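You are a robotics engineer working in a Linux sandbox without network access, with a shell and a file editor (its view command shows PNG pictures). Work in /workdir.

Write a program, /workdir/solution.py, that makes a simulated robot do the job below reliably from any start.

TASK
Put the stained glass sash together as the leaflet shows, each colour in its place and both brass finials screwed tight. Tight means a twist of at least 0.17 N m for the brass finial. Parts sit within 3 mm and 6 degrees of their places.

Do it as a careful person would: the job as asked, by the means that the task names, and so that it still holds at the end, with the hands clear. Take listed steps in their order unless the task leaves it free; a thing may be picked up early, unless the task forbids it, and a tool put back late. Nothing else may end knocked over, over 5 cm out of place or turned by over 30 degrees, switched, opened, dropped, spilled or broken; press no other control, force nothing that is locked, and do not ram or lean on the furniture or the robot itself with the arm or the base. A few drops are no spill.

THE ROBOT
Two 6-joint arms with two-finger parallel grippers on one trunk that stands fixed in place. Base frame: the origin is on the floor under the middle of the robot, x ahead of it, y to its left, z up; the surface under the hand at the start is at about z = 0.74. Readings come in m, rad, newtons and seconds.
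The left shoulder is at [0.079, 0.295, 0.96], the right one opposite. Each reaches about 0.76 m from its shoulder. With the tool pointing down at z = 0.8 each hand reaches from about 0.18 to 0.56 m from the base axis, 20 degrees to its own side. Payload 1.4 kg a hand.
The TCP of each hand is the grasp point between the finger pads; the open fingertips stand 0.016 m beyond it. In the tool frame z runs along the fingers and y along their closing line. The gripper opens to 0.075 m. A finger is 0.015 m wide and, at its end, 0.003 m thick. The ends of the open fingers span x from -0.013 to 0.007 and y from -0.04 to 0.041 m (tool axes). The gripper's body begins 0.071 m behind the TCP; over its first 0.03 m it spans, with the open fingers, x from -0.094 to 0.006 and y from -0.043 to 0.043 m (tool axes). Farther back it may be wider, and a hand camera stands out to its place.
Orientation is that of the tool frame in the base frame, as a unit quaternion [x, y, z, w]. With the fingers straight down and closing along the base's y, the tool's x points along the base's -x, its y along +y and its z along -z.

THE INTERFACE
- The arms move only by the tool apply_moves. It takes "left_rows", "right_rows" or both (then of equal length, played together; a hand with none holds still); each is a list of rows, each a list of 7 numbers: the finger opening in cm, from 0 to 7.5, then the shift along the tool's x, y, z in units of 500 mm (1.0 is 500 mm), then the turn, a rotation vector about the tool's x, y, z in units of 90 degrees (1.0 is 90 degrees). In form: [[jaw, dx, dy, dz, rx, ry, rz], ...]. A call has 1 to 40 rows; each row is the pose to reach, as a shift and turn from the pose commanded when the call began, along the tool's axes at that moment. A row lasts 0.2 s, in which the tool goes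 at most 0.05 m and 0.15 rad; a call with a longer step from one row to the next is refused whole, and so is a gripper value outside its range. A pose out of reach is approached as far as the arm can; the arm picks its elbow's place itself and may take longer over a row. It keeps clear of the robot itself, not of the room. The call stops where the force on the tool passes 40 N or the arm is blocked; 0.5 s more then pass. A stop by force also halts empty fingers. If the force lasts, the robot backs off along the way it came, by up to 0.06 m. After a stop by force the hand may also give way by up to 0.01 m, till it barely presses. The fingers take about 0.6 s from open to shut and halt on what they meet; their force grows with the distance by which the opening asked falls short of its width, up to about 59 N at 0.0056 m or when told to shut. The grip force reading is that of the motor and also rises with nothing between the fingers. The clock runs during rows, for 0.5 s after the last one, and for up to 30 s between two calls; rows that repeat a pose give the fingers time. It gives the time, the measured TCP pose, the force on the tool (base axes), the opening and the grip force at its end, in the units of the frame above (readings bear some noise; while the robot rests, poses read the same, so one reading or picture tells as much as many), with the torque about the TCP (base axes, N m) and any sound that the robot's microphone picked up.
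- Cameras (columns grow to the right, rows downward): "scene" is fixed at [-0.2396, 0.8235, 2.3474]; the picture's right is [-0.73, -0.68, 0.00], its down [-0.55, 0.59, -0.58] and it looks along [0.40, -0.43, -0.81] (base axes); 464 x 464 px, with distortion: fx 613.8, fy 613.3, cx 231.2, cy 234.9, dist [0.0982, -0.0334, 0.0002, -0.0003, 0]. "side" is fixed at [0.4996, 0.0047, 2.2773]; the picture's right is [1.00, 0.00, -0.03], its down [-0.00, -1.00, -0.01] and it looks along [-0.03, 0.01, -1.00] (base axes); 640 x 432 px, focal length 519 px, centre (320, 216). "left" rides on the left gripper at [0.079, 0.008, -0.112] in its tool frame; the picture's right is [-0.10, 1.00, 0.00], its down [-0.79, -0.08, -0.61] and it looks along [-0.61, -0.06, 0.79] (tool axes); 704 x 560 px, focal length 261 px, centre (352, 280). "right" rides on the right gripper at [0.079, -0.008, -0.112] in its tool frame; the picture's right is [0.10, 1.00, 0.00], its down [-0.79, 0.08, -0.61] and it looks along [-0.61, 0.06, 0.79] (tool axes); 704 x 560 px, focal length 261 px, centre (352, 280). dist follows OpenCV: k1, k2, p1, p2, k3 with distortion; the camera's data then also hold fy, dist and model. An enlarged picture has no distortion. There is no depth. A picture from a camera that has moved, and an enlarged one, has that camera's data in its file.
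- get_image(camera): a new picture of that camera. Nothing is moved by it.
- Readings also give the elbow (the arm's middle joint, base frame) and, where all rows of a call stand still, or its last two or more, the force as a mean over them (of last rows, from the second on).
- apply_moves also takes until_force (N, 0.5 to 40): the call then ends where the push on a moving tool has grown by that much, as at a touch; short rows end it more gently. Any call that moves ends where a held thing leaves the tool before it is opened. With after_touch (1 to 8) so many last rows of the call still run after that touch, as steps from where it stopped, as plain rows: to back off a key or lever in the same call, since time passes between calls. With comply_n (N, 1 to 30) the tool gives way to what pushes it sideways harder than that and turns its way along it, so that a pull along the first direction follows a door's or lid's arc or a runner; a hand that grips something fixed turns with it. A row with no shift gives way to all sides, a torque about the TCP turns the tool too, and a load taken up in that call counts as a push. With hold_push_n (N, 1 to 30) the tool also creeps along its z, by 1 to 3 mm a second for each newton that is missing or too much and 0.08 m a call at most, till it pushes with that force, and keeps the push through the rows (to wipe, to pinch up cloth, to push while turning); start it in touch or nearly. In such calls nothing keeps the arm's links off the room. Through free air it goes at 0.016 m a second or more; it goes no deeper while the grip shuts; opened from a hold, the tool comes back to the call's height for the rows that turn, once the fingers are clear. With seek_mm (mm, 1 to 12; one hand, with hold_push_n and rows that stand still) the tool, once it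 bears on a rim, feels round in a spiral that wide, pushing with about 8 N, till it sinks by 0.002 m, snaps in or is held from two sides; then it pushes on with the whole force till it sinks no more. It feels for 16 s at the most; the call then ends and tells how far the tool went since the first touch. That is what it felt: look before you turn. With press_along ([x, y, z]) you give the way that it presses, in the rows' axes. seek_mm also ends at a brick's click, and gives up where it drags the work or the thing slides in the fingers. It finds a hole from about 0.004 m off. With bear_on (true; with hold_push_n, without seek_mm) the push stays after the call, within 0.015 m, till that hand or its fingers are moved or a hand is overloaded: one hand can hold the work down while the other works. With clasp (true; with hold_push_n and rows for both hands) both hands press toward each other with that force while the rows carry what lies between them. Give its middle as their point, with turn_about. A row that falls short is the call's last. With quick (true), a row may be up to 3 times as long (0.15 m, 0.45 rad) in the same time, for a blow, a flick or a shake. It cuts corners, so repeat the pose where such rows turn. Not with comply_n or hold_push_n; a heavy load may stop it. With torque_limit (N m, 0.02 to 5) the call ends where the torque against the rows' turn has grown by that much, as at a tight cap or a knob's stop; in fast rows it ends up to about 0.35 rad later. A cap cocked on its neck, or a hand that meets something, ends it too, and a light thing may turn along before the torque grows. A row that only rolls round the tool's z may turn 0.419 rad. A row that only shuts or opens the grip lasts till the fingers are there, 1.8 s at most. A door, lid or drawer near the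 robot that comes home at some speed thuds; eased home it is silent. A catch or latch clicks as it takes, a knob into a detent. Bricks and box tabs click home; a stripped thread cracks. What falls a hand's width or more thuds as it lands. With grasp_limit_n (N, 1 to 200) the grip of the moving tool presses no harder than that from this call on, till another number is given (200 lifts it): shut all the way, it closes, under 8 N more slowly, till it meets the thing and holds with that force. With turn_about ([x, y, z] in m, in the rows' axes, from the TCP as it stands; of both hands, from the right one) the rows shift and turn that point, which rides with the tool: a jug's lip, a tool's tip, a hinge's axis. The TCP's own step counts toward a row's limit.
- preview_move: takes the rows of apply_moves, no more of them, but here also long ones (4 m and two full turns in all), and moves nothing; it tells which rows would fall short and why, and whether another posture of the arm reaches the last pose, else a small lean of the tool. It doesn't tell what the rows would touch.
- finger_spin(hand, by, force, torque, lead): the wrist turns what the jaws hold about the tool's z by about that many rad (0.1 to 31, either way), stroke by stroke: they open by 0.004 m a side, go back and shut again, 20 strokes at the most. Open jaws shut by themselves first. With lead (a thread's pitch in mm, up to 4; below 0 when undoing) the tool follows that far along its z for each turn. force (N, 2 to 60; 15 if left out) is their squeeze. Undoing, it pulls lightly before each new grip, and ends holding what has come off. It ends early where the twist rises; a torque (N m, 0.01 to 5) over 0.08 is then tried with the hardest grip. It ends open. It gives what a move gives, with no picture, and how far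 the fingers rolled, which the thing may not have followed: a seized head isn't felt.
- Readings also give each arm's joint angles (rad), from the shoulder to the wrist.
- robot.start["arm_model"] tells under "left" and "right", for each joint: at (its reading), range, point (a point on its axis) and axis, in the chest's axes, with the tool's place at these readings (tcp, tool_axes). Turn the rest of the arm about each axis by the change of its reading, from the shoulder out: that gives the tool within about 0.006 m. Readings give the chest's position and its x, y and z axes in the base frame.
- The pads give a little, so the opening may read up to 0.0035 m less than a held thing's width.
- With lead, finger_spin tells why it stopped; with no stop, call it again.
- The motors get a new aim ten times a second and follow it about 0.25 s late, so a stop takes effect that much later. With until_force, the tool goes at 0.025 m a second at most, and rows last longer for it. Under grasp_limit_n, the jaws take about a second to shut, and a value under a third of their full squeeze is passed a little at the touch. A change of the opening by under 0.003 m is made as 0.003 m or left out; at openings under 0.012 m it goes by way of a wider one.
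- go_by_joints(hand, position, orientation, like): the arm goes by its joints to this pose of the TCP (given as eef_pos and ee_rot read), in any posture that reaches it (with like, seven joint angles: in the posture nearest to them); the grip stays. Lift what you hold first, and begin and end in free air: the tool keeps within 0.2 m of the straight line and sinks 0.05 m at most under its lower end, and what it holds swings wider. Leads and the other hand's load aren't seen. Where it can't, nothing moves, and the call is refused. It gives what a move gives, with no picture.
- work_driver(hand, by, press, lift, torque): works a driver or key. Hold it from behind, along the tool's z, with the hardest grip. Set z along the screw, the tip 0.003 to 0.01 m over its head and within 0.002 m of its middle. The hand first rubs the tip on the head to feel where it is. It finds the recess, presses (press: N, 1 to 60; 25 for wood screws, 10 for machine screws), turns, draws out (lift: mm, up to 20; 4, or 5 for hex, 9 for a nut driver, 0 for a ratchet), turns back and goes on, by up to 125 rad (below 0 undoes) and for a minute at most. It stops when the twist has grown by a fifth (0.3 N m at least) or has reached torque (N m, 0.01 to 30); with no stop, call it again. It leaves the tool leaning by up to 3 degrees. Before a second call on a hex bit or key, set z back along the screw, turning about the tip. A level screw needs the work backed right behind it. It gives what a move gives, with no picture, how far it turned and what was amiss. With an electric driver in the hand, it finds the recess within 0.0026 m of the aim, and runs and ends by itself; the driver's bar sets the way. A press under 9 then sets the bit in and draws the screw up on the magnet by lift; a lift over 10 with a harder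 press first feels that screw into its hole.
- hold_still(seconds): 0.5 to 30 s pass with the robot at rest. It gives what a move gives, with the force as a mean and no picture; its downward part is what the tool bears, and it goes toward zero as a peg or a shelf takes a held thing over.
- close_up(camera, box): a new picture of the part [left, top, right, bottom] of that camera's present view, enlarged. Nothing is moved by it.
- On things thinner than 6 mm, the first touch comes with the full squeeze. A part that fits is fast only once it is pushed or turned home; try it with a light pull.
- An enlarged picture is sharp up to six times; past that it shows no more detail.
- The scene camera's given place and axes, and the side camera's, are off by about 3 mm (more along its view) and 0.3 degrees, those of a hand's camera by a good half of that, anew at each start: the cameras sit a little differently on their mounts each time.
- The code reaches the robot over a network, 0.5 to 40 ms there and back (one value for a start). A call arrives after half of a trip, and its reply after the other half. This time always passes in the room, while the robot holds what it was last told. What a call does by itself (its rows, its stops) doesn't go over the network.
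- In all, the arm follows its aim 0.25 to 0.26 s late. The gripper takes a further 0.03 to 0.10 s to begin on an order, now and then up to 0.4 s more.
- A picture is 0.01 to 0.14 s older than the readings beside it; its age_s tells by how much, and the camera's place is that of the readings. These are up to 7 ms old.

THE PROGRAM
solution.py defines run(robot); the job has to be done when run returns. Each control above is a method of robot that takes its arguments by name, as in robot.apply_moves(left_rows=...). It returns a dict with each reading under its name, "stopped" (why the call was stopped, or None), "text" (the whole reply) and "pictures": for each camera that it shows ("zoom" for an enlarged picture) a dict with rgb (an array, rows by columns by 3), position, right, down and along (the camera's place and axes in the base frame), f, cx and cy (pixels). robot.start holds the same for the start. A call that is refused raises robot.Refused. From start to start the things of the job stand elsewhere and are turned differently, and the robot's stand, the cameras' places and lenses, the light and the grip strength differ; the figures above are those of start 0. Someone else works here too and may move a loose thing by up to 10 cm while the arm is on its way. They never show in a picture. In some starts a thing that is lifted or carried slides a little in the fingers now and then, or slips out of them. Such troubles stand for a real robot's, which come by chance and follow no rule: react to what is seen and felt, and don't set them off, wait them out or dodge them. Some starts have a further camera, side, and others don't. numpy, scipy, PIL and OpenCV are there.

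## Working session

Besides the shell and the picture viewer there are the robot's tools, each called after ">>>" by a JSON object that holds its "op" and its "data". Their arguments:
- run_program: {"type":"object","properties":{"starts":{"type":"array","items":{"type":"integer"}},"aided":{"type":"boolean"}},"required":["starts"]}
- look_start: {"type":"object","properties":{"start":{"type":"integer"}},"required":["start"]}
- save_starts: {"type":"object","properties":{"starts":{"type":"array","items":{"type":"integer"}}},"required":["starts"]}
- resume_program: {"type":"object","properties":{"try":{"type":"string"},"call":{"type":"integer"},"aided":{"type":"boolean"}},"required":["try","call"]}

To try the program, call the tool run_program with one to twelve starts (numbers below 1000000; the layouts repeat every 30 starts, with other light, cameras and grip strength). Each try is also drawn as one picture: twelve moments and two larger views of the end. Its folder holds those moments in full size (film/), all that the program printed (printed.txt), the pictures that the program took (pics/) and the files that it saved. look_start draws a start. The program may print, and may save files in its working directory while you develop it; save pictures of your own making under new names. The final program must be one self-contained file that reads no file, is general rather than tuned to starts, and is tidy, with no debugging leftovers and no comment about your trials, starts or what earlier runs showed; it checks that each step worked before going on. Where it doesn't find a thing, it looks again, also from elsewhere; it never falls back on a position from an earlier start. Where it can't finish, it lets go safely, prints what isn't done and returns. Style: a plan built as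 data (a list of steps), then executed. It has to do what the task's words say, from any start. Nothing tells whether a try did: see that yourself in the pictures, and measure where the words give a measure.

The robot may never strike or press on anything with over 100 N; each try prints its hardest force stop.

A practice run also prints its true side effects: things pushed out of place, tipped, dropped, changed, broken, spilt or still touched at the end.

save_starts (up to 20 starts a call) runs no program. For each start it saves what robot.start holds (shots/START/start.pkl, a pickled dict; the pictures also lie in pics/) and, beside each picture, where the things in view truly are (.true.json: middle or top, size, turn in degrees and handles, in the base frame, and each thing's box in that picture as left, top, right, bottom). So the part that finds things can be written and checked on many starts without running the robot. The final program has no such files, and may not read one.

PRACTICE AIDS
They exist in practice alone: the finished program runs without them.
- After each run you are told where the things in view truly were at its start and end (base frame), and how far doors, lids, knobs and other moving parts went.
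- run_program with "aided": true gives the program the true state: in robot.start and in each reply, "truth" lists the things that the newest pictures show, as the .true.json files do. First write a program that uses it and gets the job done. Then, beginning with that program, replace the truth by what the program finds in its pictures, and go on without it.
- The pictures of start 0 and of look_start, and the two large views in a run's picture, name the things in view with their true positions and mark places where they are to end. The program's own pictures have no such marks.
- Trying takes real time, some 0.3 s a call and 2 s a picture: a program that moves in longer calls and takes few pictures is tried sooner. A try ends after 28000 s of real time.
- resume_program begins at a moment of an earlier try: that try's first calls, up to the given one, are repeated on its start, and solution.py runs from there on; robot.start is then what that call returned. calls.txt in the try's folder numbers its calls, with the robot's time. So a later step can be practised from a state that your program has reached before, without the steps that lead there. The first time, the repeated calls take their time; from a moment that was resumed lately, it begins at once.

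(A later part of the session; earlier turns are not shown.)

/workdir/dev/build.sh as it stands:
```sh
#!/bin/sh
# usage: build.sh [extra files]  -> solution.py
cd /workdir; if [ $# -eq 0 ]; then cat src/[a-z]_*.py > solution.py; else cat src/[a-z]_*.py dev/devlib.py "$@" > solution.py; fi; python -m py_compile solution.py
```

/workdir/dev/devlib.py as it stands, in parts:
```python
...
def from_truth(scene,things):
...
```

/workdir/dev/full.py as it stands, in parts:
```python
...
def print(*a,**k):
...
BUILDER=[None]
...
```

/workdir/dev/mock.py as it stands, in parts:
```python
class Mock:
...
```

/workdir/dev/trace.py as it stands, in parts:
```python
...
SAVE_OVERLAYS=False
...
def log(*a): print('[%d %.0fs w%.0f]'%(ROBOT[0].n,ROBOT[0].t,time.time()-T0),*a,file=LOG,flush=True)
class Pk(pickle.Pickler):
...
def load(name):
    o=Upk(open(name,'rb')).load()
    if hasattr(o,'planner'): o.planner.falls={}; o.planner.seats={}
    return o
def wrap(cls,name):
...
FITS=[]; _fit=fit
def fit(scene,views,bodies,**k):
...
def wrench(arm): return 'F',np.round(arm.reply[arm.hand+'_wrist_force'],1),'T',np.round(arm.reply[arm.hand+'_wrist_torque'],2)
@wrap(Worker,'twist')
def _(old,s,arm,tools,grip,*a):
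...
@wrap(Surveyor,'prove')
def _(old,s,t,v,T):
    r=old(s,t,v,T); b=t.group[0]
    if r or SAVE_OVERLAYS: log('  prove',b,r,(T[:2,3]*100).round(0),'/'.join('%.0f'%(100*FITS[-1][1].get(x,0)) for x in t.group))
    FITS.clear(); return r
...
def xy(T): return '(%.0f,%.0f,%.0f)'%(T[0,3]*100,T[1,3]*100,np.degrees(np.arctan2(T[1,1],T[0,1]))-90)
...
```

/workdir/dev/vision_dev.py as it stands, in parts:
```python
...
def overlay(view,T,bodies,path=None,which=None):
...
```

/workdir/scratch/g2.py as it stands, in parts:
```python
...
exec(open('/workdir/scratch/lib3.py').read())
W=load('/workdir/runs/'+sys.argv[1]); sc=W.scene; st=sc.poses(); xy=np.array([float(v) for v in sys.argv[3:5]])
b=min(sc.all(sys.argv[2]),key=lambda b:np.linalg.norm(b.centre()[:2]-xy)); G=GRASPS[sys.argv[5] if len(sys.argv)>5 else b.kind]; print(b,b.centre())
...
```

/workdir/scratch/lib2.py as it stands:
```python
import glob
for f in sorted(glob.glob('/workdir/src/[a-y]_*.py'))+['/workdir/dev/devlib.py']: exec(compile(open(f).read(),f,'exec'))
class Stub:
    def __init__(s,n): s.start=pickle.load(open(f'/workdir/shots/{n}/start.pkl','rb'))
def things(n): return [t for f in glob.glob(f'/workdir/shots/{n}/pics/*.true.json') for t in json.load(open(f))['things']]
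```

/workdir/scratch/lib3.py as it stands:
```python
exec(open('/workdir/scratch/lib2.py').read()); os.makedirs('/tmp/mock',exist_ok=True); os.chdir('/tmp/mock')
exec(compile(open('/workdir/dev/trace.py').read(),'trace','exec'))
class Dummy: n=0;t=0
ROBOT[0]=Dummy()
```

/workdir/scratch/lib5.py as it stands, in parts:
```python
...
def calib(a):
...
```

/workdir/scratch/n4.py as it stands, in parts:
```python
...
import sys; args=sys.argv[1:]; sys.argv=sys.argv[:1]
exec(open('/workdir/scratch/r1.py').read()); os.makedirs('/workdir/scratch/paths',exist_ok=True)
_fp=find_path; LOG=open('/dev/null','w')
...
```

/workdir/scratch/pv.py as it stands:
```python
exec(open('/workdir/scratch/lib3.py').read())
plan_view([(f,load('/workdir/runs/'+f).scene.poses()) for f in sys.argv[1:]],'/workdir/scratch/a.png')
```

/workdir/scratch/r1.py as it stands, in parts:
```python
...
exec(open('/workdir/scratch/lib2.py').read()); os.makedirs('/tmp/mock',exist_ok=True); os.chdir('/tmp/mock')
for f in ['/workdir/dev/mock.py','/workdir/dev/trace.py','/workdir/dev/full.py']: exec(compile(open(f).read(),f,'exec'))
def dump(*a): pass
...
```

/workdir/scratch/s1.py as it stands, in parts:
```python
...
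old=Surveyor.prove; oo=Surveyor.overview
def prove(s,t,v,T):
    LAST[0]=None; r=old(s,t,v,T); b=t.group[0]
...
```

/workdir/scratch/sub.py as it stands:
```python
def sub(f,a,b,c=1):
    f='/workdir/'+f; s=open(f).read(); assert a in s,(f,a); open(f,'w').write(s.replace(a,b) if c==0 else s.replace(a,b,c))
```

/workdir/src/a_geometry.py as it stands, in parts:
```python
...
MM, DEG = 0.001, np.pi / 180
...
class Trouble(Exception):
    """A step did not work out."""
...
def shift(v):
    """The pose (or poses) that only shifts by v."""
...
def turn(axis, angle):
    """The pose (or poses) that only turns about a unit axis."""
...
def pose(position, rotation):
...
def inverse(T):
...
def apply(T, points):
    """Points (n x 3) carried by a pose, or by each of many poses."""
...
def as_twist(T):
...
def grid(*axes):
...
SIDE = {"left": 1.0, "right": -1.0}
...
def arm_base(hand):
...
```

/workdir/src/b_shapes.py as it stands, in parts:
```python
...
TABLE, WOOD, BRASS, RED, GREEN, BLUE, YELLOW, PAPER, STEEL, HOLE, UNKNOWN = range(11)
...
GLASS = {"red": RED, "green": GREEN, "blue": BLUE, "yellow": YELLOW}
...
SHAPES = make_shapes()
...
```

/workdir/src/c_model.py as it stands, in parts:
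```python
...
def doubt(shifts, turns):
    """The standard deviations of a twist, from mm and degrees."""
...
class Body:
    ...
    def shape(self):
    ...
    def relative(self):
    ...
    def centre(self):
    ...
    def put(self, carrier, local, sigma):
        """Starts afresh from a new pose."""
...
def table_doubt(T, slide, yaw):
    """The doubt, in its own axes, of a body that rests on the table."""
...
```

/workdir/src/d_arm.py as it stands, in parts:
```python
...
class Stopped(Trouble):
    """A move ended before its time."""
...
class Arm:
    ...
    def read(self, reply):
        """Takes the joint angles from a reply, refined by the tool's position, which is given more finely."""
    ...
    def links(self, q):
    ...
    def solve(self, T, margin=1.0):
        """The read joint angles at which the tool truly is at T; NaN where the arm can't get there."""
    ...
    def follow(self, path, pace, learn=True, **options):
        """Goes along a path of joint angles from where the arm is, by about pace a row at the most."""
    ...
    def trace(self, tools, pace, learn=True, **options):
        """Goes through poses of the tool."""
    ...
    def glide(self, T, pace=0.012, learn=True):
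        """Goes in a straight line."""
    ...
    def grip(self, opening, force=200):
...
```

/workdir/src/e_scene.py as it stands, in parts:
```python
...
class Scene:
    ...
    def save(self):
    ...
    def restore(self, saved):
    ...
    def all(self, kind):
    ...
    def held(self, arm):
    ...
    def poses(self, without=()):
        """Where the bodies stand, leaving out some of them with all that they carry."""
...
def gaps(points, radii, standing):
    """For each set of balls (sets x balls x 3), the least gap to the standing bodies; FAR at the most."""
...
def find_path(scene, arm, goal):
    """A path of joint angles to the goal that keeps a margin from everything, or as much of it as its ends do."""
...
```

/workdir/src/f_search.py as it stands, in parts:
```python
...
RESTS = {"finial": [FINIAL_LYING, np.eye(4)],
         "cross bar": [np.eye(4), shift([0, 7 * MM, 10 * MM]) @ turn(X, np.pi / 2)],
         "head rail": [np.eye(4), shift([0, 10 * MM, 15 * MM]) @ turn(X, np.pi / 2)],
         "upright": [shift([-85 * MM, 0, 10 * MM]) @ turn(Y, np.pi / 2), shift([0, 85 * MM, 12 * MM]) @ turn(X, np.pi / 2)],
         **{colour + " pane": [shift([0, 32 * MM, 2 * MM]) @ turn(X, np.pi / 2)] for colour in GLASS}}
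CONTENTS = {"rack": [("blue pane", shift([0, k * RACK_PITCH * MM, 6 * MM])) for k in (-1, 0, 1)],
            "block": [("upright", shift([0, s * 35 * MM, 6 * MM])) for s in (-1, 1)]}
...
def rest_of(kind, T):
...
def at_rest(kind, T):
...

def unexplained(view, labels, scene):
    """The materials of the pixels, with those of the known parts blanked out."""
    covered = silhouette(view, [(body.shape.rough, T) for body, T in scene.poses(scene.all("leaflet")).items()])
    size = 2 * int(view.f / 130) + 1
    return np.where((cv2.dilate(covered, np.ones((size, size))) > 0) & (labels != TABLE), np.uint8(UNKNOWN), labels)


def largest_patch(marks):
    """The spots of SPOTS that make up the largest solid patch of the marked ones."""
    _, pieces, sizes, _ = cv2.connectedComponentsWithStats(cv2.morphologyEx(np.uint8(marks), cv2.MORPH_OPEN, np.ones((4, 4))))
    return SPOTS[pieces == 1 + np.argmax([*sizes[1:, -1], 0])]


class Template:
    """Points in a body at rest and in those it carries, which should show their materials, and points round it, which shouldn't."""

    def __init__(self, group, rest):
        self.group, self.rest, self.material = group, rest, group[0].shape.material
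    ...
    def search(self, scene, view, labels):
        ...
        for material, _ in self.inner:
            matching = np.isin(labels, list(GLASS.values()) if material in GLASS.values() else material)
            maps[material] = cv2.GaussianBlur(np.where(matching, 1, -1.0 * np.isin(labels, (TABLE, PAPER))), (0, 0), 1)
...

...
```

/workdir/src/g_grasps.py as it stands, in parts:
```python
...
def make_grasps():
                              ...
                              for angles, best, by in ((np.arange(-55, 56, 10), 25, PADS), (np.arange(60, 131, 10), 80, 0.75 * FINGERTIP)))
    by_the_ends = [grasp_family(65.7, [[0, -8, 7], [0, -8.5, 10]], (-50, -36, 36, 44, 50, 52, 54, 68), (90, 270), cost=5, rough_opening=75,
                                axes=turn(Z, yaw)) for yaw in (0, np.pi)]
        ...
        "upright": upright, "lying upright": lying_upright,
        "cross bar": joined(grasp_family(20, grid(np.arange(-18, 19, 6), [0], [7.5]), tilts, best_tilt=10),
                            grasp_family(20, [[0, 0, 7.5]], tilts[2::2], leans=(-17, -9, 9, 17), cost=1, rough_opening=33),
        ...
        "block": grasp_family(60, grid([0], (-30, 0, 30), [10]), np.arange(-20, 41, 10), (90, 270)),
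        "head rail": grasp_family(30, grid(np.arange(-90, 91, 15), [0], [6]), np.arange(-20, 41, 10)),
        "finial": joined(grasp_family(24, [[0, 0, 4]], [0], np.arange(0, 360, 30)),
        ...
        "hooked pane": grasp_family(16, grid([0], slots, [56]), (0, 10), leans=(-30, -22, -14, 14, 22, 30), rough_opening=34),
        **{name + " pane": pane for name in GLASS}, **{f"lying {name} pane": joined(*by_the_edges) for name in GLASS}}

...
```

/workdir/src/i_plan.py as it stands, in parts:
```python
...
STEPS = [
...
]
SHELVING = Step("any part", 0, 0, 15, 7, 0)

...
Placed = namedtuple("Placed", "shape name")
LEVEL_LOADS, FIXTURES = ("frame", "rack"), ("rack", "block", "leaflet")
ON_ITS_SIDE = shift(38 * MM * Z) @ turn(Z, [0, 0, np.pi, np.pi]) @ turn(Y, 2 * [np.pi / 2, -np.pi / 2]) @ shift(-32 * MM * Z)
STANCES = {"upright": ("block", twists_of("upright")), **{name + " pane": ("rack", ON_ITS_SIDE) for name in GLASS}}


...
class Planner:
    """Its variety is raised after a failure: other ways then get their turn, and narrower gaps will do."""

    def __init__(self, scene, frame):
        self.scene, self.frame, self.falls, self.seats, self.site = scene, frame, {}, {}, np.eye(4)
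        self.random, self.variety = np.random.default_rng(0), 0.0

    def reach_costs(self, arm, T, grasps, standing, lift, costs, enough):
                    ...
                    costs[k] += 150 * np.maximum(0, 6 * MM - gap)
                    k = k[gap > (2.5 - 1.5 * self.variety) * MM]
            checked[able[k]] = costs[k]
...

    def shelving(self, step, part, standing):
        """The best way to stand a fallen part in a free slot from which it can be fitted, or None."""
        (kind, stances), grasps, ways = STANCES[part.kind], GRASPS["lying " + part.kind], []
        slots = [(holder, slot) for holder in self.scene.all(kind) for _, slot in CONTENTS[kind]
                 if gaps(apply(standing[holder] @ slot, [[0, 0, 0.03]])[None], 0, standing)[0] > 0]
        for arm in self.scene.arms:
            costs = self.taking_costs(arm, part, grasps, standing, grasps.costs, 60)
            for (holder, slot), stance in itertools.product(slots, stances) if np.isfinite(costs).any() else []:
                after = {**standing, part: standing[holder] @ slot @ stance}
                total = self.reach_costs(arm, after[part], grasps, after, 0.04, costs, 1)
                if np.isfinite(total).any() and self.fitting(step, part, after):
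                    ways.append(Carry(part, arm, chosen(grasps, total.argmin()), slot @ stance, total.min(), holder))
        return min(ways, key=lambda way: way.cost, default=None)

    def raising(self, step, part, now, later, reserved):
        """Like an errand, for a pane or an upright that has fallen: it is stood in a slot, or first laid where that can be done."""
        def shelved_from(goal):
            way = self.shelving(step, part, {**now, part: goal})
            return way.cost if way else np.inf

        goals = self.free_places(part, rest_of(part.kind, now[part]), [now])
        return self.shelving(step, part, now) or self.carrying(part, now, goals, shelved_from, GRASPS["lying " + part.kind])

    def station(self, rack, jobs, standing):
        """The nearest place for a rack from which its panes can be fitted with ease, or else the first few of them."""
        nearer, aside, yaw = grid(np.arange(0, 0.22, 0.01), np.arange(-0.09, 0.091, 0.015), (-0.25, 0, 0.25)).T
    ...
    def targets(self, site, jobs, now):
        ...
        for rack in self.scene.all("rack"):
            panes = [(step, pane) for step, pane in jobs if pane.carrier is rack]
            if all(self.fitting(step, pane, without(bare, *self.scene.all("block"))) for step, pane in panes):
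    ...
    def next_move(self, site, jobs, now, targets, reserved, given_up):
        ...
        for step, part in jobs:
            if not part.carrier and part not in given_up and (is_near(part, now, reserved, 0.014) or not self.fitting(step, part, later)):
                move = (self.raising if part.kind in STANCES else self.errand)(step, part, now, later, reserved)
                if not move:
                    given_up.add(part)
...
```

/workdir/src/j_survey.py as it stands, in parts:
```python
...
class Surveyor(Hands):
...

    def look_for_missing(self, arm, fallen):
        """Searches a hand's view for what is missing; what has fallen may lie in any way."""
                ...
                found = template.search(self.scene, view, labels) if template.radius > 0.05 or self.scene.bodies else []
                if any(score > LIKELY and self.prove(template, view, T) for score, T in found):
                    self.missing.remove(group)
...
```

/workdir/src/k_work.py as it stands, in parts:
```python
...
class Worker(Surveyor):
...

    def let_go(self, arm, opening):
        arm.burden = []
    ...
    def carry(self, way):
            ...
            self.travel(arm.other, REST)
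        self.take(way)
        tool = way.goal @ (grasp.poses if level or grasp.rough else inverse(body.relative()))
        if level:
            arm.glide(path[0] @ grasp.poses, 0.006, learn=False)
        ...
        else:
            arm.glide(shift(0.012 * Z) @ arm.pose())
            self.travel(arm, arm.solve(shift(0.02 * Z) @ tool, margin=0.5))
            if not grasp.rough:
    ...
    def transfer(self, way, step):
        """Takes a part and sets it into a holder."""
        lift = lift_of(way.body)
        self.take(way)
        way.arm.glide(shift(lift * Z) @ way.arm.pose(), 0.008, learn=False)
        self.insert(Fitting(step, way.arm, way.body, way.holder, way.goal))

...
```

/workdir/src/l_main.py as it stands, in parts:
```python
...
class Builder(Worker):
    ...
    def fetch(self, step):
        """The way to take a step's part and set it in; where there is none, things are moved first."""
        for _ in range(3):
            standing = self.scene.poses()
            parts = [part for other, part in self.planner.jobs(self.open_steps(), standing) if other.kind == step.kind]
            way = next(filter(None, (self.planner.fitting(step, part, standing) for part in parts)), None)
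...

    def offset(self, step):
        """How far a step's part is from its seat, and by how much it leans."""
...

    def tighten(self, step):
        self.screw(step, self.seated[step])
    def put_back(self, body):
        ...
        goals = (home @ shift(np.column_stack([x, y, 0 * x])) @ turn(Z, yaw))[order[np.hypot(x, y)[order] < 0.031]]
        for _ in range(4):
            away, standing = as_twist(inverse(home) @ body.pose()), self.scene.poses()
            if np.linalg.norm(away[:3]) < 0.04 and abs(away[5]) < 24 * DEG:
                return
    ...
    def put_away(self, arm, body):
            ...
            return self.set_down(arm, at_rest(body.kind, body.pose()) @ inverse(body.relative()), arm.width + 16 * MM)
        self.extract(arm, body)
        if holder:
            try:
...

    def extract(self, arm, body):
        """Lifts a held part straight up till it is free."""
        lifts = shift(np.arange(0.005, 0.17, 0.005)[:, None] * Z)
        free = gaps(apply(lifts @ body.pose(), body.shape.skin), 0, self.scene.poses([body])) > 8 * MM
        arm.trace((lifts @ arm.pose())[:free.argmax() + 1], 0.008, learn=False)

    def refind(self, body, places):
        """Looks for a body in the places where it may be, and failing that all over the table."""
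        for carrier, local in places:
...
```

```bash
cd /workdir; cat > /tmp/e6.py <<'EOF'
exec(open('/workdir/scratch/sub.py').read())
sub('src/i_plan.py','k = k[gap > (2.5 - 1.5 * self.variety) * MM]','k = k[gap > self.least_gap]')
sub('src/i_plan.py','''"""Its variety is raised after a failure: other ways then get their turn, and narrower gaps will do."""''','''"""Its variety is raised after a failure, so that other ways get their turn; its least gap is lowered where it finds no way."""''')
sub('src/i_plan.py','self.random, self.variety = np.random.default_rng(0), 0.0','self.random, self.variety, self.least_gap = np.random.default_rng(0), 0.0, LEAST_GAPS[0]')
sub('src/i_plan.py','''LEVEL_LOADS, FIXTURES =''','''LEAST_GAPS = np.array([2.5, 2.5, 1, -0.5]) * MM
LEVEL_LOADS, FIXTURES =''')
sub('src/l_main.py','''        for _ in range(3):
            standing = self.scene.poses()
''','''        for gap in LEAST_GAPS:
            standing, self.planner.least_gap = self.scene.poses(), gap
''')
sub('src/l_main.py','''        for _ in range(4):
            away, standing = as_twist(inverse(home) @ body.pose()), self.scene.poses()
''','''        for gap in LEAST_GAPS:
            away, standing, self.planner.least_gap = as_twist(inverse(home) @ body.pose()), self.scene.poses(), gap
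''')
sub('src/g_grasps.py','(-50, -36, 36, 44, 50, 52, 54, 68)','(-50, -36, 36, 44, 50, 52, 54, 55, 68)')
sub('dev/trace.py','o.planner.falls={};','o.planner.least_gap=LEAST_GAPS[0]; o.planner.falls={};')
EOF
python /tmp/e6.py; cat > scratch/st.py <<'EOF'
# st.py mode seeds : planner stress test in the mock. mode: r (real layout seed%30) | s (synthetic), + d (drop small) p (drop pane) u (drop upright)
import sys; MODE,SEEDS=sys.argv[1],sys.argv[2:]; sys.argv=sys.argv[:1]
exec(open('/workdir/scratch/r1.py').read()); os.makedirs('/workdir/scratch/st',exist_ok=True)
CAL=np.load('/workdir/scratch/calib.npy'); LAY=[]
for n in range(30):
    sc=Scene(Stub(n)); from_truth(sc,things(n)); LAY.append(sc)
def flat(kind,T): return apply(T,SHAPES[kind].skin)[:,:2]
def reach(T): return min(np.linalg.norm(T[:2,3]-arm_base(h)[:2]) for h in SIDE)
def survey(s):
    rg=np.random.default_rng(SEED); sc=s.scene; from_truth(sc,things(SEED%30))
    if 's' in MODE:
        loose=sorted([b for b in sc.bodies if not b.carrier],key=lambda b:['frame','rack','block','head rail','cross bar','finial'].index(b.kind))
        while True:
            placed=[]
            for b in loose:
                for _ in range(60):
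                    c=[o for o in LAY[rg.integers(30)].all(b.kind) if b.kind!='rack' or o.pose()[1,3]*b.pose()[1,3]>0]; T=c[rg.integers(len(c))].pose()
                    small=b.kind in('cross bar','finial'); T=shift([*T[:2,3]+rg.normal(0,.02 if small else .008,2),0])@turn(Z,rg.uniform(-3.2,3.2) if small else rg.normal(0,.06))@shift([*-T[:2,3],0])@T
                    p=flat(b.kind,T)
                    if reach(T)<.69 and p[:,0].min()>.21 and all(cdist(p,o).min()>.018 and (b.kind=='frame' or np.linalg.norm(p.mean(0)-o.mean(0))>.05) for o in placed): placed.append(p); b.local=T; break
                else: break
            else: break
    for a,c in zip(s.arms,CAL[rg.integers(len(CAL),size=2),[0,1]]): sc.filter.mean[a.places]=c
    sc.table=ConvexHull(grid((.19,1.0),(-.68,.68))).equations
    s.missing=[]; s.frame=s.planner.frame=sc.all('frame')[0]
    for a in s.arms: s.travel(a,REST)
    s.rg=rg; s.todrop=None
    if 'd' in MODE: s.todrop=(rg.choice(['finial','cross bar','head rail']),rg.integers(2))
    if 'p' in MODE: s.todrop=('pane',rg.integers(6))
    if 'u' in MODE: s.todrop=('upright',rg.integers(2))
PLAN[0]=PLAN[0]._replace(action=survey)
@wrap(Hands,'travel')
def _(old,s,arm,goal,**k):
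    b=s.scene.held(arm); q0=arm.q; old(s,arm,goal,**k)
    if b and getattr(s,'todrop',None) and s.todrop[0] in b.kind:
        if s.todrop[1]: s.todrop=(s.todrop[0],s.todrop[1]-1); return
        s.todrop=None; rg=s.rg; rests=RESTS[b.kind]; st=s.scene.poses([b])
        for i in range(500):
            P=(arm.links(q0+rg.uniform(0,.8)*(arm.q-q0))[6]@b.relative())[:2,3]+rg.normal(0,.02+i*3e-4,2)
            T=at_rest(b.kind,shift([*P,0])@turn(Z,rg.uniform(-3.2,3.2))@rests[rg.integers(len(rests)) if rg.uniform()<.6 else 0])
            if gaps(apply(T,b.shape.skin)[None],0,st)[0]>.001 and flat(b.kind,T)[:,0].min()>.2: break
        b.put(None,T,table_doubt(T,1,1)); s.whereabouts.pop(b); arm.burden=[]; arm.grip(.03); log('DROPPED',b,xy(T),T[2,:3]); raise Trouble('dropped '+b.kind)
def dump(obj,name):
    if name.startswith('fail'): Pk(open('/workdir/scratch/st/%s%d_fail%d.pkl'%(MODE,SEED,len(NOTES)),'wb')).dump(obj)
    elif obj.done==1: Pk(open('/workdir/scratch/st/%s%d_start.pkl'%(MODE,SEED),'wb')).dump(obj)
ATTEMPTS=4; _p=_print
for SEED in (s for a in SEEDS for s in (range(*map(int,a.split(':'))) if ':' in a else [int(a)])):
    LOG=open('/workdir/scratch/st/%s%d.log'%(MODE,SEED),'w'); m=Mock(SEED%30); NOTES.clear(); t=time.process_time(); _print=lambda *a,**k: k and _p(*a,**k); run(m)
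    _p(MODE,SEED,'OK' if BUILDER[0].done==len(PLAN) else 'FAIL@%d'%BUILDER[0].done,m.calls,'%.0fs'%(time.process_time()-t),[n.split(':',1)[-1][:45] for n in NOTES[:3]],flush=True)
EOF
export OMP_NUM_THREADS=1; (python scratch/st.py r 0:30:2 > scratch/st_a.txt 2>&1 & python scratch/st.py r 1:30:2 > scratch/st_b.txt 2>&1; wait) & sleep 400; cat scratch/st_[ab].txt | tail -20
```

```text
r 0 FAIL@15 1288 59s ["the finial doesn't get tight", "the finial doesn't get tight", "the finial doesn't get tight"]
r 2 FAIL@15 1373 65s ["the finial doesn't get tight", "the finial doesn't get tight", "the finial doesn't get tight"]
r 4 FAIL@15 1401 61s ["the finial doesn't get tight", "the finial doesn't get tight", "the finial doesn't get tight"]
r 6 FAIL@15 1356 60s ["the finial doesn't get tight", "the finial doesn't get tight", "the finial doesn't get tight"]
r 8 FAIL@15 1364 60s ["the finial doesn't get tight", "the finial doesn't get tight", "the finial doesn't get tight"]
r 10 FAIL@15 1464 85s ["the finial doesn't get tight", "the finial doesn't get tight", "the finial doesn't get tight"]
r 1 FAIL@15 1402 82s ["the finial doesn't get tight", "the finial doesn't get tight", "the finial doesn't get tight"]
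r 3 FAIL@15 1346 63s ["the finial doesn't get tight", "the finial doesn't get tight", "the finial doesn't get tight"]
r 5 FAIL@15 1385 73s ["the finial doesn't get tight", "the finial doesn't get tight", "the finial doesn't get tight"]
r 7 FAIL@15 1244 53s ["the finial doesn't get tight", "the finial doesn't get tight", "the finial doesn't get tight"]
r 9 FAIL@15 1418 68s ["the finial doesn't get tight", "the finial doesn't get tight", "the finial doesn't get tight"]
```

```bash
cd /workdir; pkill -f st.py; for f in r1 m1; do python - <<EOF
exec(open('/workdir/scratch/sub.py').read())
sub('scratch/$f.py',"@wrap(Worker,'twist')","@wrap(Worker,'screw')\ndef _(old,s,step,f): f.local=seat_of(step,-THREAD*MM); old(s,step,f)\n@wrap(Worker,'twist')")
EOF
done; export OMP_NUM_THREADS=1; nohup sh -c 'python scratch/st.py r 0:30:2 > scratch/st_a.txt 2>&1; python scratch/st.py s 100:130:2 >> scratch/st_a.txt 2>&1' >/dev/null 2>&1 & 
cd /workdir; OMP_NUM_THREADS=1 nohup sh -c 'python scratch/st.py r 1:30:2 > scratch/st_b.txt 2>&1; python scratch/st.py s 101:130:2 >> scratch/st_b.txt 2>&1' >/dev/null 2>&1 &
sleep 1; cd /workdir; ls runs/025_start143/ | grep -E "^v05|^v06|^o05" | tr '\n' ' '; grep -E "^\[(58[0-9]|59[0-9]) " runs/025_start143/log.txt | cut -c1-200 | head -12
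```

```text
o0591_0.jpg o0591_1.jpg v0593.jpg v0596.jpg v0598.jpg v0600.jpg v0602.jpg v0604.jpg v0606.jpg v0608.jpg v0610.jpg v0613.jpg v0615.jpg v0617.jpg v0619.jpg v0621.jpg v0623.jpg v0625.jpg v0627.jpg v0629.jpg v0631.jpg v0633.jpg v0635.jpg v0637.jpg v0639.jpg v0641.jpg v0643.jpg v0646.jpg v0648.jpg v0650.jpg v0652.jpg v0654.jpg v0656.jpg v0658.jpg v0660.jpg v0662.jpg v0664.jpg v0666.jpg v0668.jpg v0670.jpg v0672.jpg v0674.jpg v0676.jpg v0679.jpg v0681.jpg v0683.jpg v0685.jpg v0687.jpg v0689.jpg v0691.jpg v0693.jpg v0695.jpg v0697.jpg [581 1048s w2234]   look r yellow pane 0.53 d[ 0.1 -0.  -0.   0.1  0.   0.1]
[583 1050s w2236]   look r yellow pane 0.54 d[ 0.1 -0.  -0.   0.1 -0.   0.1]
[584 1050s w2237]   settle 0 [-1.07  0.05 -0.52] -> [-1.07  0.05 -0.52] [-0.04 -0.15 -0.1 ]
[585 1052s w2238]   width 3.0 force 51
[587 1057s w2245]    ! apply_moves stopped in row 10 (right hand): the held thing left the tool; the commanded pose is now the measured one
[587 1057s w2245] ### Couldn't set in the yellow pane at -87.4 mm yet: the right hand was stopped: stopped in row 10 (right hand): the held thing left the tool; the commanded pose is now the measured 
[587 1057s w2245]     at install > transfer > insert > travel > follow > send
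[591 1063s w2254]   LOST lr yellow pane 0.02/0.02/0.01/0.05 d[0. 0. 0. 0. 0. 0.]
[593 1069s w2259]  overview left hand 0.56 ['yellow pane']
[596 1072s w2263]  overview right hand 0.65 ['yellow pane']
[598 1075s w2266]  overview left hand 0.63 ['yellow pane']
```

```bash
cd /workdir; ls runs/025_start143/pics | sed -n '1p;$p'; ls runs/025_start143/pics | grep -E "^0?(59[0-9]|60[0-9])" | tr '\n' ' '; python scratch/mo.py scratch/a.png 3 0.75 runs/025_start143/v0596.jpg runs/025_start143/v0600.jpg runs/025_start143/v0604.jpg
```

```text
000_left.json
999_left.png
592_zoom.json 592_zoom.png 594_zoom.json 594_zoom.png 601_zoom.json 601_zoom.png 602_zoom.json 602_zoom.png 607_zoom.json 607_zoom.png 608_zoom.json 608_zoom.png 
```

View /workdir/scratch/a.png

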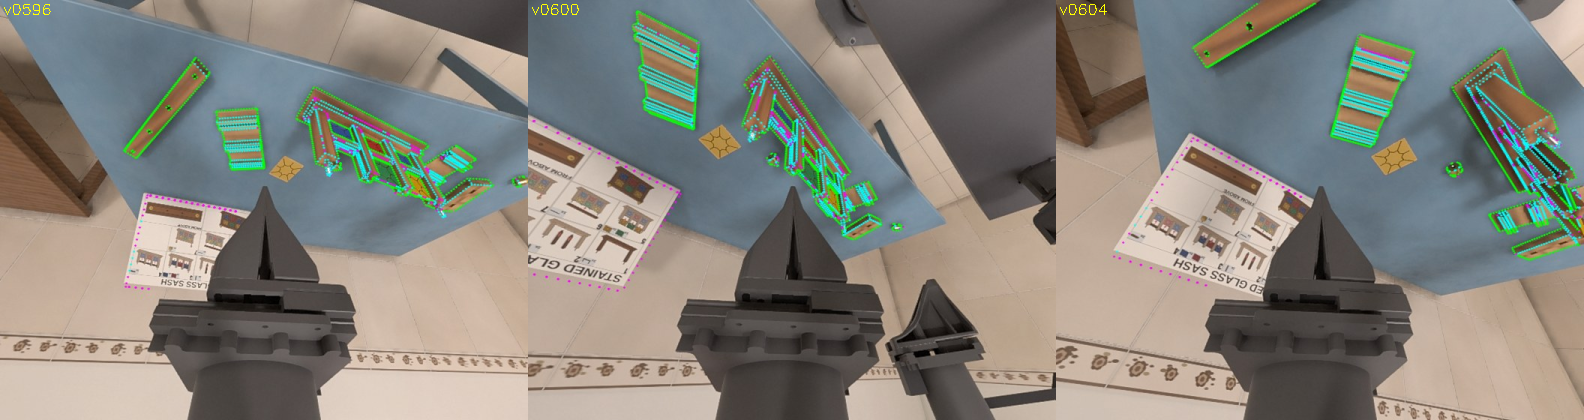

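```bash
cd /workdir; cat > scratch/h2.py <<'EOF'
exec(open('/workdir/scratch/lib3.py').read())
W=load('/workdir/runs/025_start143/fail_0625.pkl'); tc=W.arms[1].camera.table_colour
for f,(x,y) in (('v0596',(382,225)),('v0600',(255,187)),('v0604',(452,210))):
    im=cv2.imread('/workdir/runs/025_start143/%s.jpg'%f)[...,::-1]/255.; im=255*im**1.25
    p=np.median(im[y-12:y+12,x-12:x+12].reshape(-1,3),axis=0); l=np.log(p+8); print(f,p,(l-l[1]*np.array([1,0,1])-tc))
print(tc)
EOF
OMP_NUM_THREADS=1 python scratch/h2.py; cat scratch/p6.py; cat scratch/st_[ab].txt
```

```text
v0596 [174.21 129.18  56.15] [ 0.46  0.16 -0.88]
v0600 [162.7  119.97  50.67] [ 0.47  0.09 -0.9 ]
v0604 [170.74 125.91  52.48] [ 0.47  0.14 -0.91]
[-0.18  4.76  0.12]
# fallen parts: plan only
exec(open('/workdir/scratch/lib3.py').read())
rng=np.random.default_rng(1); falls={}
def log(*a): print('   ',*a,flush=True)
kind=sys.argv[1]
for s in map(int,sys.argv[2:]):
    sc=Scene(Stub(s)); from_truth(sc,things(s)); F=sc.all('frame')[0]; P=Planner(sc,F); P.falls=falls
    site,moves=P.best_preparation(STEPS,np.eye(4)); now=sc.poses()
    for m in moves: m.body.put(None,at_rest(m.body.kind,m.goal),doubt(0,0))
    jobs=P.jobs(STEPS,sc.poses()); ks=[k for k,(st,p) in enumerate(jobs) if kind in st.kind]; k=rng.choice(ks)
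    for st,p in jobs[:k]: p.put(F,seat_of(st),doubt(0,0))
    st,p=jobs[k]; a=p.centre(); b=(site@seat_of(st))[:3,3]
    while True:
        c=a+(b-a)*rng.uniform()+rng.normal(size=3)*.05; T=shift([*c[:2],TABLE_Z])@turn(Z,rng.uniform(0,7))@RESTS[p.kind][-1 if kind=='bar' else rng.integers(len(RESTS[p.kind]))]
        if gaps(apply(T,p.shape.skin)[None],0,sc.poses([p]))[0]>.003 and c[0]>.22: break
    p.put(None,T,doubt(0,0)); print(s,p,st.x,'at',(c[:2]*100).round(),'direct' if P.fitting(st,p,sc.poses()) else '')
    P.best_preparation(STEPS[k:],site)
```

```bash
cd /workdir; python - <<'EOF'
import glob,re
n=0
for f in sorted(glob.glob('runs/0[12]*_start*/log.txt')):
    L=open(f).read().split('\n'); takes=[]; 
    nt=sum(' take ' in l for l in L)
    for l in L:
        if ' take ' in l: takes.append(l.split('take ')[1].split(' hand')[0])
        if '!' in l and 'held thing left' in l: print(f[5:-8],'take#',len(takes),'of',nt,takes[-1] if takes else '',re.search(r'row \d+',l).group(0) if 'row' in l else '')
    n+=nt>10
print(n,'runs with >10 takes')
EOF
cat scratch/st_[ab].txt
```

```text
019_start7 take# 1 of 1 finial right row 24
019_start7 take# 1 of 1 finial right row 23
023_start110 take# 18 of 20 cross bar right row 13
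023_start99 take# 25 of 31 head rail right row 10
025_start120 take# 3 of 20 finial left row 4
025_start120 take# 18 of 20 finial right row 13
025_start124 take# 18 of 20 finial right row 22
025_start128 take# 4 of 20 finial right row 5
025_start128 take# 19 of 20 finial right row 11
025_start131 take# 24 of 24 finial left row 11
025_start133 take# 20 of 21 finial left row 11
025_start143 take# 4 of 21 finial right row 4
025_start143 take# 21 of 21 yellow pane right row 10
27 runs with >10 takes
```

```bash
cd /workdir; python - <<'EOF'
import glob,re
import numpy as np
from collections import Counter
N=Counter()
for f in sorted(glob.glob('runs/02[0-5]_start*/log.txt')):
    L=open(f).read().split('\n'); held=None; out=[]; k=0
    for l in L:
        if ' take ' in l: kind=l.split('take ')[1].split(' hand')[0].rsplit(' ',1)[0]; held=None; rough='rough' in l; k+=1
        if '  width' in l: held=kind; N[kind.split()[-1]]+=1
        if '  lower' in l or 'TASK' in l or 'CARRY' in l: held=None
        if held and (' look ' in l or 'LOST' in l) and not rough:
            m=re.search(held+r' ([-\d./]+) d\[([^\]]*)\]',l)
            if m:
                d=np.array(m.group(2).split(),float)
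                if np.linalg.norm(d[:3])>3.5 or 'LOST' in l: out.append('%d %s %s%s'%(k,held[-7:],d[[0,2,4]].round().astype(int),'L'*('LOST' in l)))
        if held and 'held thing left' in l: out.append('%d %s DROP'%(k,held)); held=None
    if out: print(f[5:-8].replace('start',''),'; '.join(out)[:260])
print(N)
EOF
```

```text
021_61 5 finial [0 0 0]L; 5 finial [0 0 0]L; 5 finial [0 0 0]L
021_62 7 finial [ 4  2 -6]
021_64 6 finial [  3   3 -12]; 6 finial [-5  0  0]
021_65 5 finial [  4   3 -12]; 5 finial [0 0 0]L; 5 finial [0 0 0]L
021_67 2 finial [ 2  3 -6]; 2 finial [0 0 0]L; 2 finial [0 0 0]L
021_68 4 finial [  2  -3 -10]
023_101 9 upright [0 0 0]L; 9 upright [0 0 0]L; 9 upright [0 0 0]L; 9 upright [0 0 0]L; 9 upright [0 0 0]L; 9 upright [0 0 0]L; 9 upright [0 0 0]L; 9 upright [0 0 0]L; 9 upright [0 0 0]L; 9 upright [0 0 0]L; 9 upright [0 0 0]L; 9 upright [0 0 0]L; 9 upright [0 0 0]L; 
023_110 3 ad rail [ 0 -4 -3]; 18 cross bar DROP
023_117 8 ue pane [ 0 -8  0]
023_90 19 upright [0 0 0]L; 19 upright [0 0 0]L; 19 upright [0 0 0]L; 19 upright [0 0 0]L
023_96 19 finial [0 0 0]L
023_98 25 finial [0 0 0]L
023_99 25 head rail DROP
025_120 3 finial DROP; 6 upright [ 4 -4 -2]
025_123 2 finial [0 0 0]L; 2 finial [0 0 0]L
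025_128 4 finial DROP
025_143 4 finial DROP; 21 yellow pane DROP
025_146 14 block [0 0 0]L; 15 block [0 0 0]L; 32 block [0 0 0]L
Counter({'pane': 139, 'bar': 123, 'finial': 102, 'upright': 56, 'rail': 46, 'rack': 34, 'frame': 29, 'block': 5, '>': 1})
```

```bash
cd /workdir; cat > /tmp/e7.py <<'EOF'
exec(open('/workdir/scratch/sub.py').read())
sub('src/i_plan.py','SHELVING = Step("any part", 0, 0, 15, 7, 0)','SHELVING = Step("any part", 0, 0, 16, 7, 0)')
sub('src/i_plan.py','''STANCES = {"upright": ("block", twists_of("upright")), **{name + " pane": ("rack", ON_ITS_SIDE) for name in GLASS}}
''','''SHELVES = {"upright": "block", **{name + " pane": "rack" for name in GLASS}}


def on_its_side(part, T):
    return SHELVES.get(part.kind) == "rack" and abs(T[2, 0]) > 0.9


def ways_to_raise(part, T):
    """The grasps for a fallen part and its stances in a slot. A pane can be pinched off the table only by its long edges,
    and so comes to stand on a short one; from there it can be turned by a corner."""
    if part.kind == "upright":
        return GRASPS["lying upright"], twists_of(part.kind)
    return (GRASPS["pane's corner"], twists_of(part.kind)) if on_its_side(part, T) else (GRASPS["lying pane"], ON_ITS_SIDE)
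''')
s=open('/workdir/src/i_plan.py').read()
a=s.index('    def shelving('); b=s.index('    def station(')
s=s[:a]+'''    def shelving(self, step, part, standing):
        """The best way to stand a fallen part in a free slot from which it can be fitted, or first turned; or None."""
        (grasps, stances), ways = ways_to_raise(part, standing[part]), []
        slots = [(holder, slot) for holder in self.scene.all(SHELVES[part.kind]) for _, slot in CONTENTS[holder.kind]
                 if gaps(apply(standing[holder] @ slot, [[0, 0, 0.03]])[None], 0, without(standing, part))[0] > 0]
        for arm in self.scene.arms:
            costs = self.taking_costs(arm, part, grasps, standing, grasps.costs, 60)
            for (holder, slot), stance in itertools.product(slots, stances) if np.isfinite(costs).any() else []:
                after = {**standing, part: standing[holder] @ slot @ stance}
                total = self.reach_costs(arm, after[part], grasps, after, 0.04, costs, 1)
                if np.isfinite(total).any():
                    ways.append((Carry(part, arm, chosen(grasps, total.argmin()), slot @ stance, total.min(), holder), after))
        return next((way for way, after in sorted(ways, key=lambda pair: pair[0].cost)
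                     if self.fitting(step, part, after) or on_its_side(part, after[part]) and self.shelving(step, part, after)), None)

    def raising(self, step, part, now):
        """A move for a pane or an upright that has fallen: it is stood in a slot, or first laid where that can be done."""
        def shelved_from(goal):
            way = self.shelving(step, part, {**now, part: goal})
            return way.cost if way else np.inf

        goals = self.free_places(part, rest_of(part.kind, now[part]), [now])
        return self.shelving(step, part, now) or self.carrying(part, now, goals, shelved_from, ways_to_raise(part, goals[0])[0])

'''+s[b:]
open('/workdir/src/i_plan.py','w').write(s)
sub('src/i_plan.py','''            if not part.carrier and part not in given_up and (is_near(part, now, reserved, 0.014) or not self.fitting(step, part, later)):
                move = (self.raising if part.kind in STANCES else self.errand)(step, part, now, later, reserved)
''','''            loose = part not in given_up and (not part.carrier or on_its_side(part, now[part]))
            if loose and (is_near(part, now, reserved, 0.014) or not self.fitting(step, part, later)):
                move = self.raising(step, part, now) if part.kind in SHELVES else self.errand(step, part, now, later, reserved)
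''')
sub('src/i_plan.py','if pane.carrier is rack]','if pane.carrier is rack and not on_its_side(pane, now[pane])]')
sub('src/g_grasps.py','''        **{name + " pane": pane for name in GLASS}, **{f"lying {name} pane": joined(*by_the_edges) for name in GLASS}}''','''        "pane's corner": grasp_family(4, grid((-22, 22), [0], [48]), (-60, -52, -45, -38, -30, 30, 38, 45, 52, 60)),
        "lying pane": joined(*by_the_edges), **{name + " pane": pane for name in GLASS}}''')
EOF
cat scratch/st_[ab].txt | awk '{print}' | sort -k1,1 -k2,2n | awk '$3!="OK" || $6!="[]" {print; next} {n++; t+=$5} END {print n" clean, mean cpu",t/n}' | cut -c1-200
```

```text
3 clean, mean cpu 69.3333
```

```bash
cd /workdir; cat > /tmp/e8.py <<'EOF'
exec(open('/workdir/scratch/sub.py').read())
sub('src/f_search.py','''def unexplained(view, labels, scene):
    """The materials of the pixels, with those of the known parts blanked out."""
    covered = silhouette(view, [(body.shape.rough, T) for body, T in scene.poses(scene.all("leaflet")).items()])
    size = 2 * int(view.f / 130) + 1
    return np.where((cv2.dilate(covered, np.ones((size, size))) > 0) & (labels != TABLE), np.uint8(UNKNOWN), labels)
''','''def unexplained(view, labels, scene):
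    """The materials of the pixels, with those of the known parts blanked out; glass before a wooden part stays."""
    poses, size = scene.poses(scene.all("leaflet")), 2 * int(view.f / 130) + 1
    for wooden, kept in ((True, [TABLE, *GLASS.values()]), (False, [TABLE])):
        covered = silhouette(view, [(body.shape.rough, T) for body, T in poses.items() if (body.shape.material == WOOD) == wooden])
        labels = np.where((cv2.dilate(covered, np.ones((size, size))) > 0) & ~np.isin(labels, kept), np.uint8(UNKNOWN), labels)
    return labels


def leaning(kind, T, eye):
    """Poses that look from the eye much like the flat pose T, but with one side or both lying on something low."""
    shape, flat = SHAPES[kind], T @ inverse(rest_of(kind, T))
    middle, sizes = apply(T, [shape.centre])[0], np.ptp(apply(rest_of(kind, T), shape.box), axis=0)
    tilts = [(turn(flat[:3, axis], side * np.arcsin(rise / sizes[1 - axis])), rise / 2)
             for axis in (0, 1) for side in (-1, 1) for rise in (0.01, 0.024) if sizes[1 - axis] > 0.05]
    return [shift(middle + (eye - middle) * rise / (eye - middle)[2]) @ tilt @ shift(-middle) @ T for tilt, rise in [*tilts, (np.eye(4), 0.02)]]
''')
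sub('src/f_search.py','np.isin(labels, list(GLASS.values()) if material in GLASS.values() else material)','np.isin(labels, [BRASS, *GLASS.values()] if material in GLASS.values() else material)')
s=open('/workdir/src/j_survey.py').read()
a=s.index('    def prove('); b=s.index('    def look_for_missing(')
s=s[:a]+'''    def prove(self, template, view, T, fallen):
        """Looks closely at a likely pose, and adds the group to the scene, lying as fits best, if its edges are there."""
        def tried(guess, sigma):
            base.put(None, guess, sigma)
            for pane in group[1:] if kind == "rack" else []:
                pane.kind = glass_of(close, labels, pane.pose())
            scene.bodies += group
            supports = fit(scene, [view, close], group, within=min(0.012, template.radius / 12))
            result = min(supports.get(base, 0), np.mean([supports.get(body, 0) for body in group])), scene.save()
            scene.restore(before)
            return result

        scene, group, base, kind, before = self.scene, template.group, template.group[0], template.group[0].kind, self.scene.save()
        if not self.in_sight(view, apply(T, np.vstack([points for _, points in template.inner]))):
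            return False
        close = self.picture(view.camera, apply(T, template.corners))
        labels, rests = materials_in(close), RESTS[kind] if fallen and kind in RESTS else [template.rest]
        if template.radius < 0.05:
            guesses = [at_rest(kind, Template(group, rest).refined(scene, close, labels, T) @ rest) for rest in rests]
        else:
            guesses = [at_rest(kind, T @ turn(Z, yaw) @ template.rest) for yaw in (0, np.pi)[:1 + (kind == "upright")]]
        results = [tried(guess, table_doubt(guess, 60, 12)) for guess in guesses]
        if fallen and kind in RESTS and max(share for share, _ in results) < PROVEN + 0.1:
            results += [tried(T, doubt(8, 6)) for guess in guesses for T in leaning(kind, guess, view.camera.pose()[:3, 3])]
        share, after = max(results, key=lambda result: result[0])
        if share > PROVEN:
            scene.restore(after)
        return share > PROVEN

'''+s[b:]
s=s.replace('self.prove(template, view, T) for','self.prove(template, view, T, fallen) for')
open('/workdir/src/j_survey.py','w').write(s)
sub('dev/trace.py','''def _(old,s,t,v,T):
    r=old(s,t,v,T); b=t.group[0]
    if r or SAVE_OVERLAYS: log('  prove',b,r,(T[:2,3]*100).round(0),'/'.join('%.0f'%(100*FITS[-1][1].get(x,0)) for x in t.group))''','''def _(old,s,t,v,T,fallen):
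    FITS.clear(); r=old(s,t,v,T,fallen); b=t.group[0]
    if FITS and (r or fallen): log('  prove',b,r,(T[:2,3]*100).round(0),' '.join('/'.join('%.0f'%(100*f[1].get(x,0)) for x in t.group) for f in FITS),*([b.centre()*1000,b.pose()[2,:3]] if r and fallen else []))
    if FITS and fallen: overlay(s.scene,FITS[-1][0][1],'p%04d.jpg'%ROBOT[0].n)''')
EOF
python /tmp/e7.py; python /tmp/e8.py; sh dev/build.sh dev/trace.py dev/full.py; cat scratch/s1.py | head -30
```

```text
exec(open('/workdir/scratch/lib5.py').read())
_fit=fit; LAST=[None]
def fit(*a,**k): LAST[0]=r=_fit(*a,**k); return r
old=Surveyor.prove; oo=Surveyor.overview
def prove(s,t,v,T):
    LAST[0]=None; r=old(s,t,v,T); b=t.group[0]
    if LAST[0] is not None:
        nm={'frame':'sash frame','finial':'brass finial','rack':'yellow pane','block':'upright bar'}.get(b.kind,b.kind)
        d=min(np.linalg.norm(T[:2,3]-x['centre'][:2]) for x in R.things if x['name']==nm); good=d<(.07 if b.kind=='block' else .045)
        sc=min(LAST[0].get(b,0),np.mean([LAST[0].get(x,0) for x in t.group]))
        out.append('%s%s%.0f'%(b.kind[:2],'' if good else '*',sc*100))
    return r
def overview(s,arm):
    r=oo(s,arm); out.append('|'); low=[(b,x) for b,x in LAST[0].items() if b.carrier is None and x<.3 and s.in_sight(r[0],apply(b.pose(),b.shape.inner))]
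    out.extend('(%s%.0f)'%(b.kind[:2],x*100) for b,x in low); out.extend(['UNFIT']*(r[1] is None)); return r
Surveyor.prove=prove; Surveyor.overview=overview
for s in map(int,sys.argv[1:]):
    R=Replay(s); W=Worker(R); W.missing=list(W.groups); out=[]
    for i in range(len(R.views)):
        a=R.go(W,i); k=R.v.get('k',i//2)
        if i<8 or W.missing and k<8: W.look_for_missing(a,False)
    e=errors(W,R); print(s,' '.join(out),[g[0].kind for g in W.missing],'err %.0f/%.0f'%(e.mean(),e.max()),flush=True)
```

```bash
cd /workdir; cat > /tmp/e9.py <<'EOF'
exec(open('/workdir/scratch/sub.py').read())
s=open('/workdir/src/l_main.py').read()
a=s.index('    def offset('); b=s.index('    def tighten(')
s=s[:a]+'''    def sits(self, step):
        T = inverse(seat_of(step)) @ self.seated[step].relative()
        return np.linalg.norm(T[:2, 3]) < 2.5 * MM and T[2, 3] < 2.5 * MM and T[2, 2] > np.cos(5 * DEG)

    def install(self, step):
        """Sets a part into the frame and sees that it sits there. One that was left stuck is drawn out and set in again."""
        if step in self.open_steps():
            way = self.fetch(step)
            self.seated[step] = way.body
        else:
            part = self.seated[step]
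            self.locate([part], self.watch_any(part), leeway=1.5)
            way = not self.sits(step) and self.planner.fitting(step, part, self.scene.poses())
        if way:
            self.transfer(way, step)
        if not self.sits(step):
            raise Trouble(f"the {step.kind} doesn't sit in its place")

'''+s[b:]
a=s.index('    def extract('); b=s.index('    def refind(')
ex=s[a:b]; s=s[:a]+s[b:]
open('/workdir/src/l_main.py','w').write(s)
sub('src/k_work.py','''    def let_go(self''','''    def extract(self, arm, body):
        """Lifts a held part straight up till it is free, or as far as the arm can."""
        lifts = shift(np.arange(0.01, 0.17, 0.005)[:, None] * Z)
        lifts = lifts[:1 + np.sum(~np.isnan(arm.solve(lifts[1:] @ arm.pose(), margin=0.3)).any(axis=1))]
        free = gaps(apply(lifts @ body.pose(), body.shape.skin), 0, self.scene.poses([body])) > 8 * MM
        arm.trace((lifts @ arm.pose())[:free.argmax() + 1], 0.008, learn=False)

    def let_go(self''')
sub('src/k_work.py','''        lift = lift_of(way.body)
        self.take(way)
        way.arm.glide(shift(lift * Z) @ way.arm.pose(), 0.008, learn=False)
''','''        self.take(way)
        self.extract(way.arm, way.body)
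''')
sub('src/k_work.py','''            arm.glide(shift(0.012 * Z) @ arm.pose())
''','''            self.extract(arm, body)
''')
EOF
python /tmp/e9.py; cat > dev/drop.py <<'EOF'
# test only: lets parts fall on their way, to practise the recovery
@wrap(Worker,'insert')
def _(old,s,fitting):
    if not hasattr(s,'todrop'):
        s.rg=np.random.default_rng(int(abs(s.robot.start['pictures']['left']['position'][0])*1e7)); k=s.rg.integers(3)
        s.todrop=[STEPS[i] for i in [(s.rg.integers(2),8+s.rg.integers(3)),(2+s.rg.integers(3),5+s.rg.integers(3),12),(2+s.rg.integers(3),8+s.rg.integers(3))][k]]
    if fitting.step in s.todrop:
        s.todrop.remove(fitting.step); arm=fitting.arm; path=find_path(s.scene,arm,arm.solve(fitting.tool(fitting.entry+.022),margin=.5)); f=s.rg.uniform(.1,.75)
        arm.follow(path[:1+int(f*len(path))],TRAVEL_PACE); log('DROP',fitting.part,'share %.2f'%f,fitting.part.centre()*1000); arm.grip(arm.width+.02); raise Stopped('dropped '+fitting.part.kind)
    return old(s,fitting)
EOF
sleep 560; cat > scratch/sts.sh <<'EOF'
cat $* | sort -k1,1 -k2,2n | awk '$3!="OK" || ($6!="[]" && !($6~/dropped/ && $0!~/,/)) {print; next} {n++; t+=$5} END {print n" clean, mean cpu",t/(n+1e-9)}' | cut -c1-190 | tail -25
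EOF
sh scratch/sts.sh scratch/st_[ab].txt
```

```text
21 clean, mean cpu 64.381
```

```bash
cd /workdir; python - <<'EOF'
exec(open('/workdir/scratch/sub.py').read())
sub('src/k_work.py','[:free.argmax() + 1], 0.008','[:np.r_[free, True].argmax() + 1], 0.008')
EOF
sleep 400; sh scratch/sts.sh scratch/st_[ab].txt
```

```text
34 clean, mean cpu 65.0294
```

```bash
cd /workdir; pkill -f st.py; sleep 1; pkill -f st.py; export OMP_NUM_THREADS=1; (timeout 570 python scratch/st.py rp 0:12 > scratch/st_c.txt 2>&1 & timeout 570 python scratch/st.py ru 12:24 > scratch/st_d.txt 2>&1; wait); cut -c1-170 scratch/st_[cd].txt | tail -24
```

```text
rp 0 OK 545 68s ['dropped yellow pane']
rp 1 OK 561 85s ['dropped green pane']
rp 2 OK 563 74s ['dropped blue pane']
rp 3 FAIL@5 168 247s ['dropped red pane', 'no hand can bring a red pane to its seat', 'no hand can bring a red pane to its seat']
rp 4 OK 559 60s ['dropped yellow pane']
ru 12 OK 549 123s ['dropped upright', 'no hand can bring a upright to its seat']
ru 13 FAIL@3 149 128s ['dropped upright', 'no hand can bring a upright to its seat', 'no hand can bring a upright to its seat']
ru 14 OK 537 63s ['dropped upright']
ru 15 OK 601 91s ['dropped upright']
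ru 16 FAIL@3 109 87s ['dropped upright', 'no hand can bring a upright to its seat', 'no hand can bring a upright to its seat']
```

```bash
cd /workdir; export OMP_NUM_THREADS=1; sed -i "s#load('/workdir/runs/'+f)#load('/workdir/'+('scratch/' if f[:3]=='st/' else 'runs/')+f)#" scratch/pv.py; sed -i "s#W=load('/workdir/runs/'+sys.argv\[1\])#W=load('/workdir/'+('scratch/' if sys.argv[1][:3]=='st/' else 'runs/')+sys.argv[1])#" scratch/g2.py; python scratch/pv.py st/rp3_fail2.pkl st/ru13_fail2.pkl st/ru16_fail2.pkl; for n in rp3 ru13 ru16; do grep -A3 DROPPED scratch/st/$n.log | cut -c1-120; done
```

```text
[138 0s w258] DROPPED red pane (42,-6,89) [0. 1. 0.]
[138 0s w258] ### Couldn't set in the red pane at 0 mm yet: dropped red pane.
[138 0s w258]     at install > transfer > insert
[138 0s w259] site (37,1,-270) bad 1 1s croR croL
[134 0s w156] DROPPED upright (50,17,-196) [-1.  0.  0.]
[134 0s w156] ### Couldn't set in the upright at 43.7 mm yet: dropped upright.
[134 0s w156]     at install > transfer > insert
[134 0s w156] site (37,-1,90) bad 1 0s 
[107 0s w440] DROPPED upright (47,31,-182) [-1.  0.  0.]
[107 0s w440] ### Couldn't set in the upright at 43.7 mm yet: dropped upright.
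[107 0s w440]     at install > transfer > insert
[107 0s w441] site (39,-4,-270) bad 1 1s 
```

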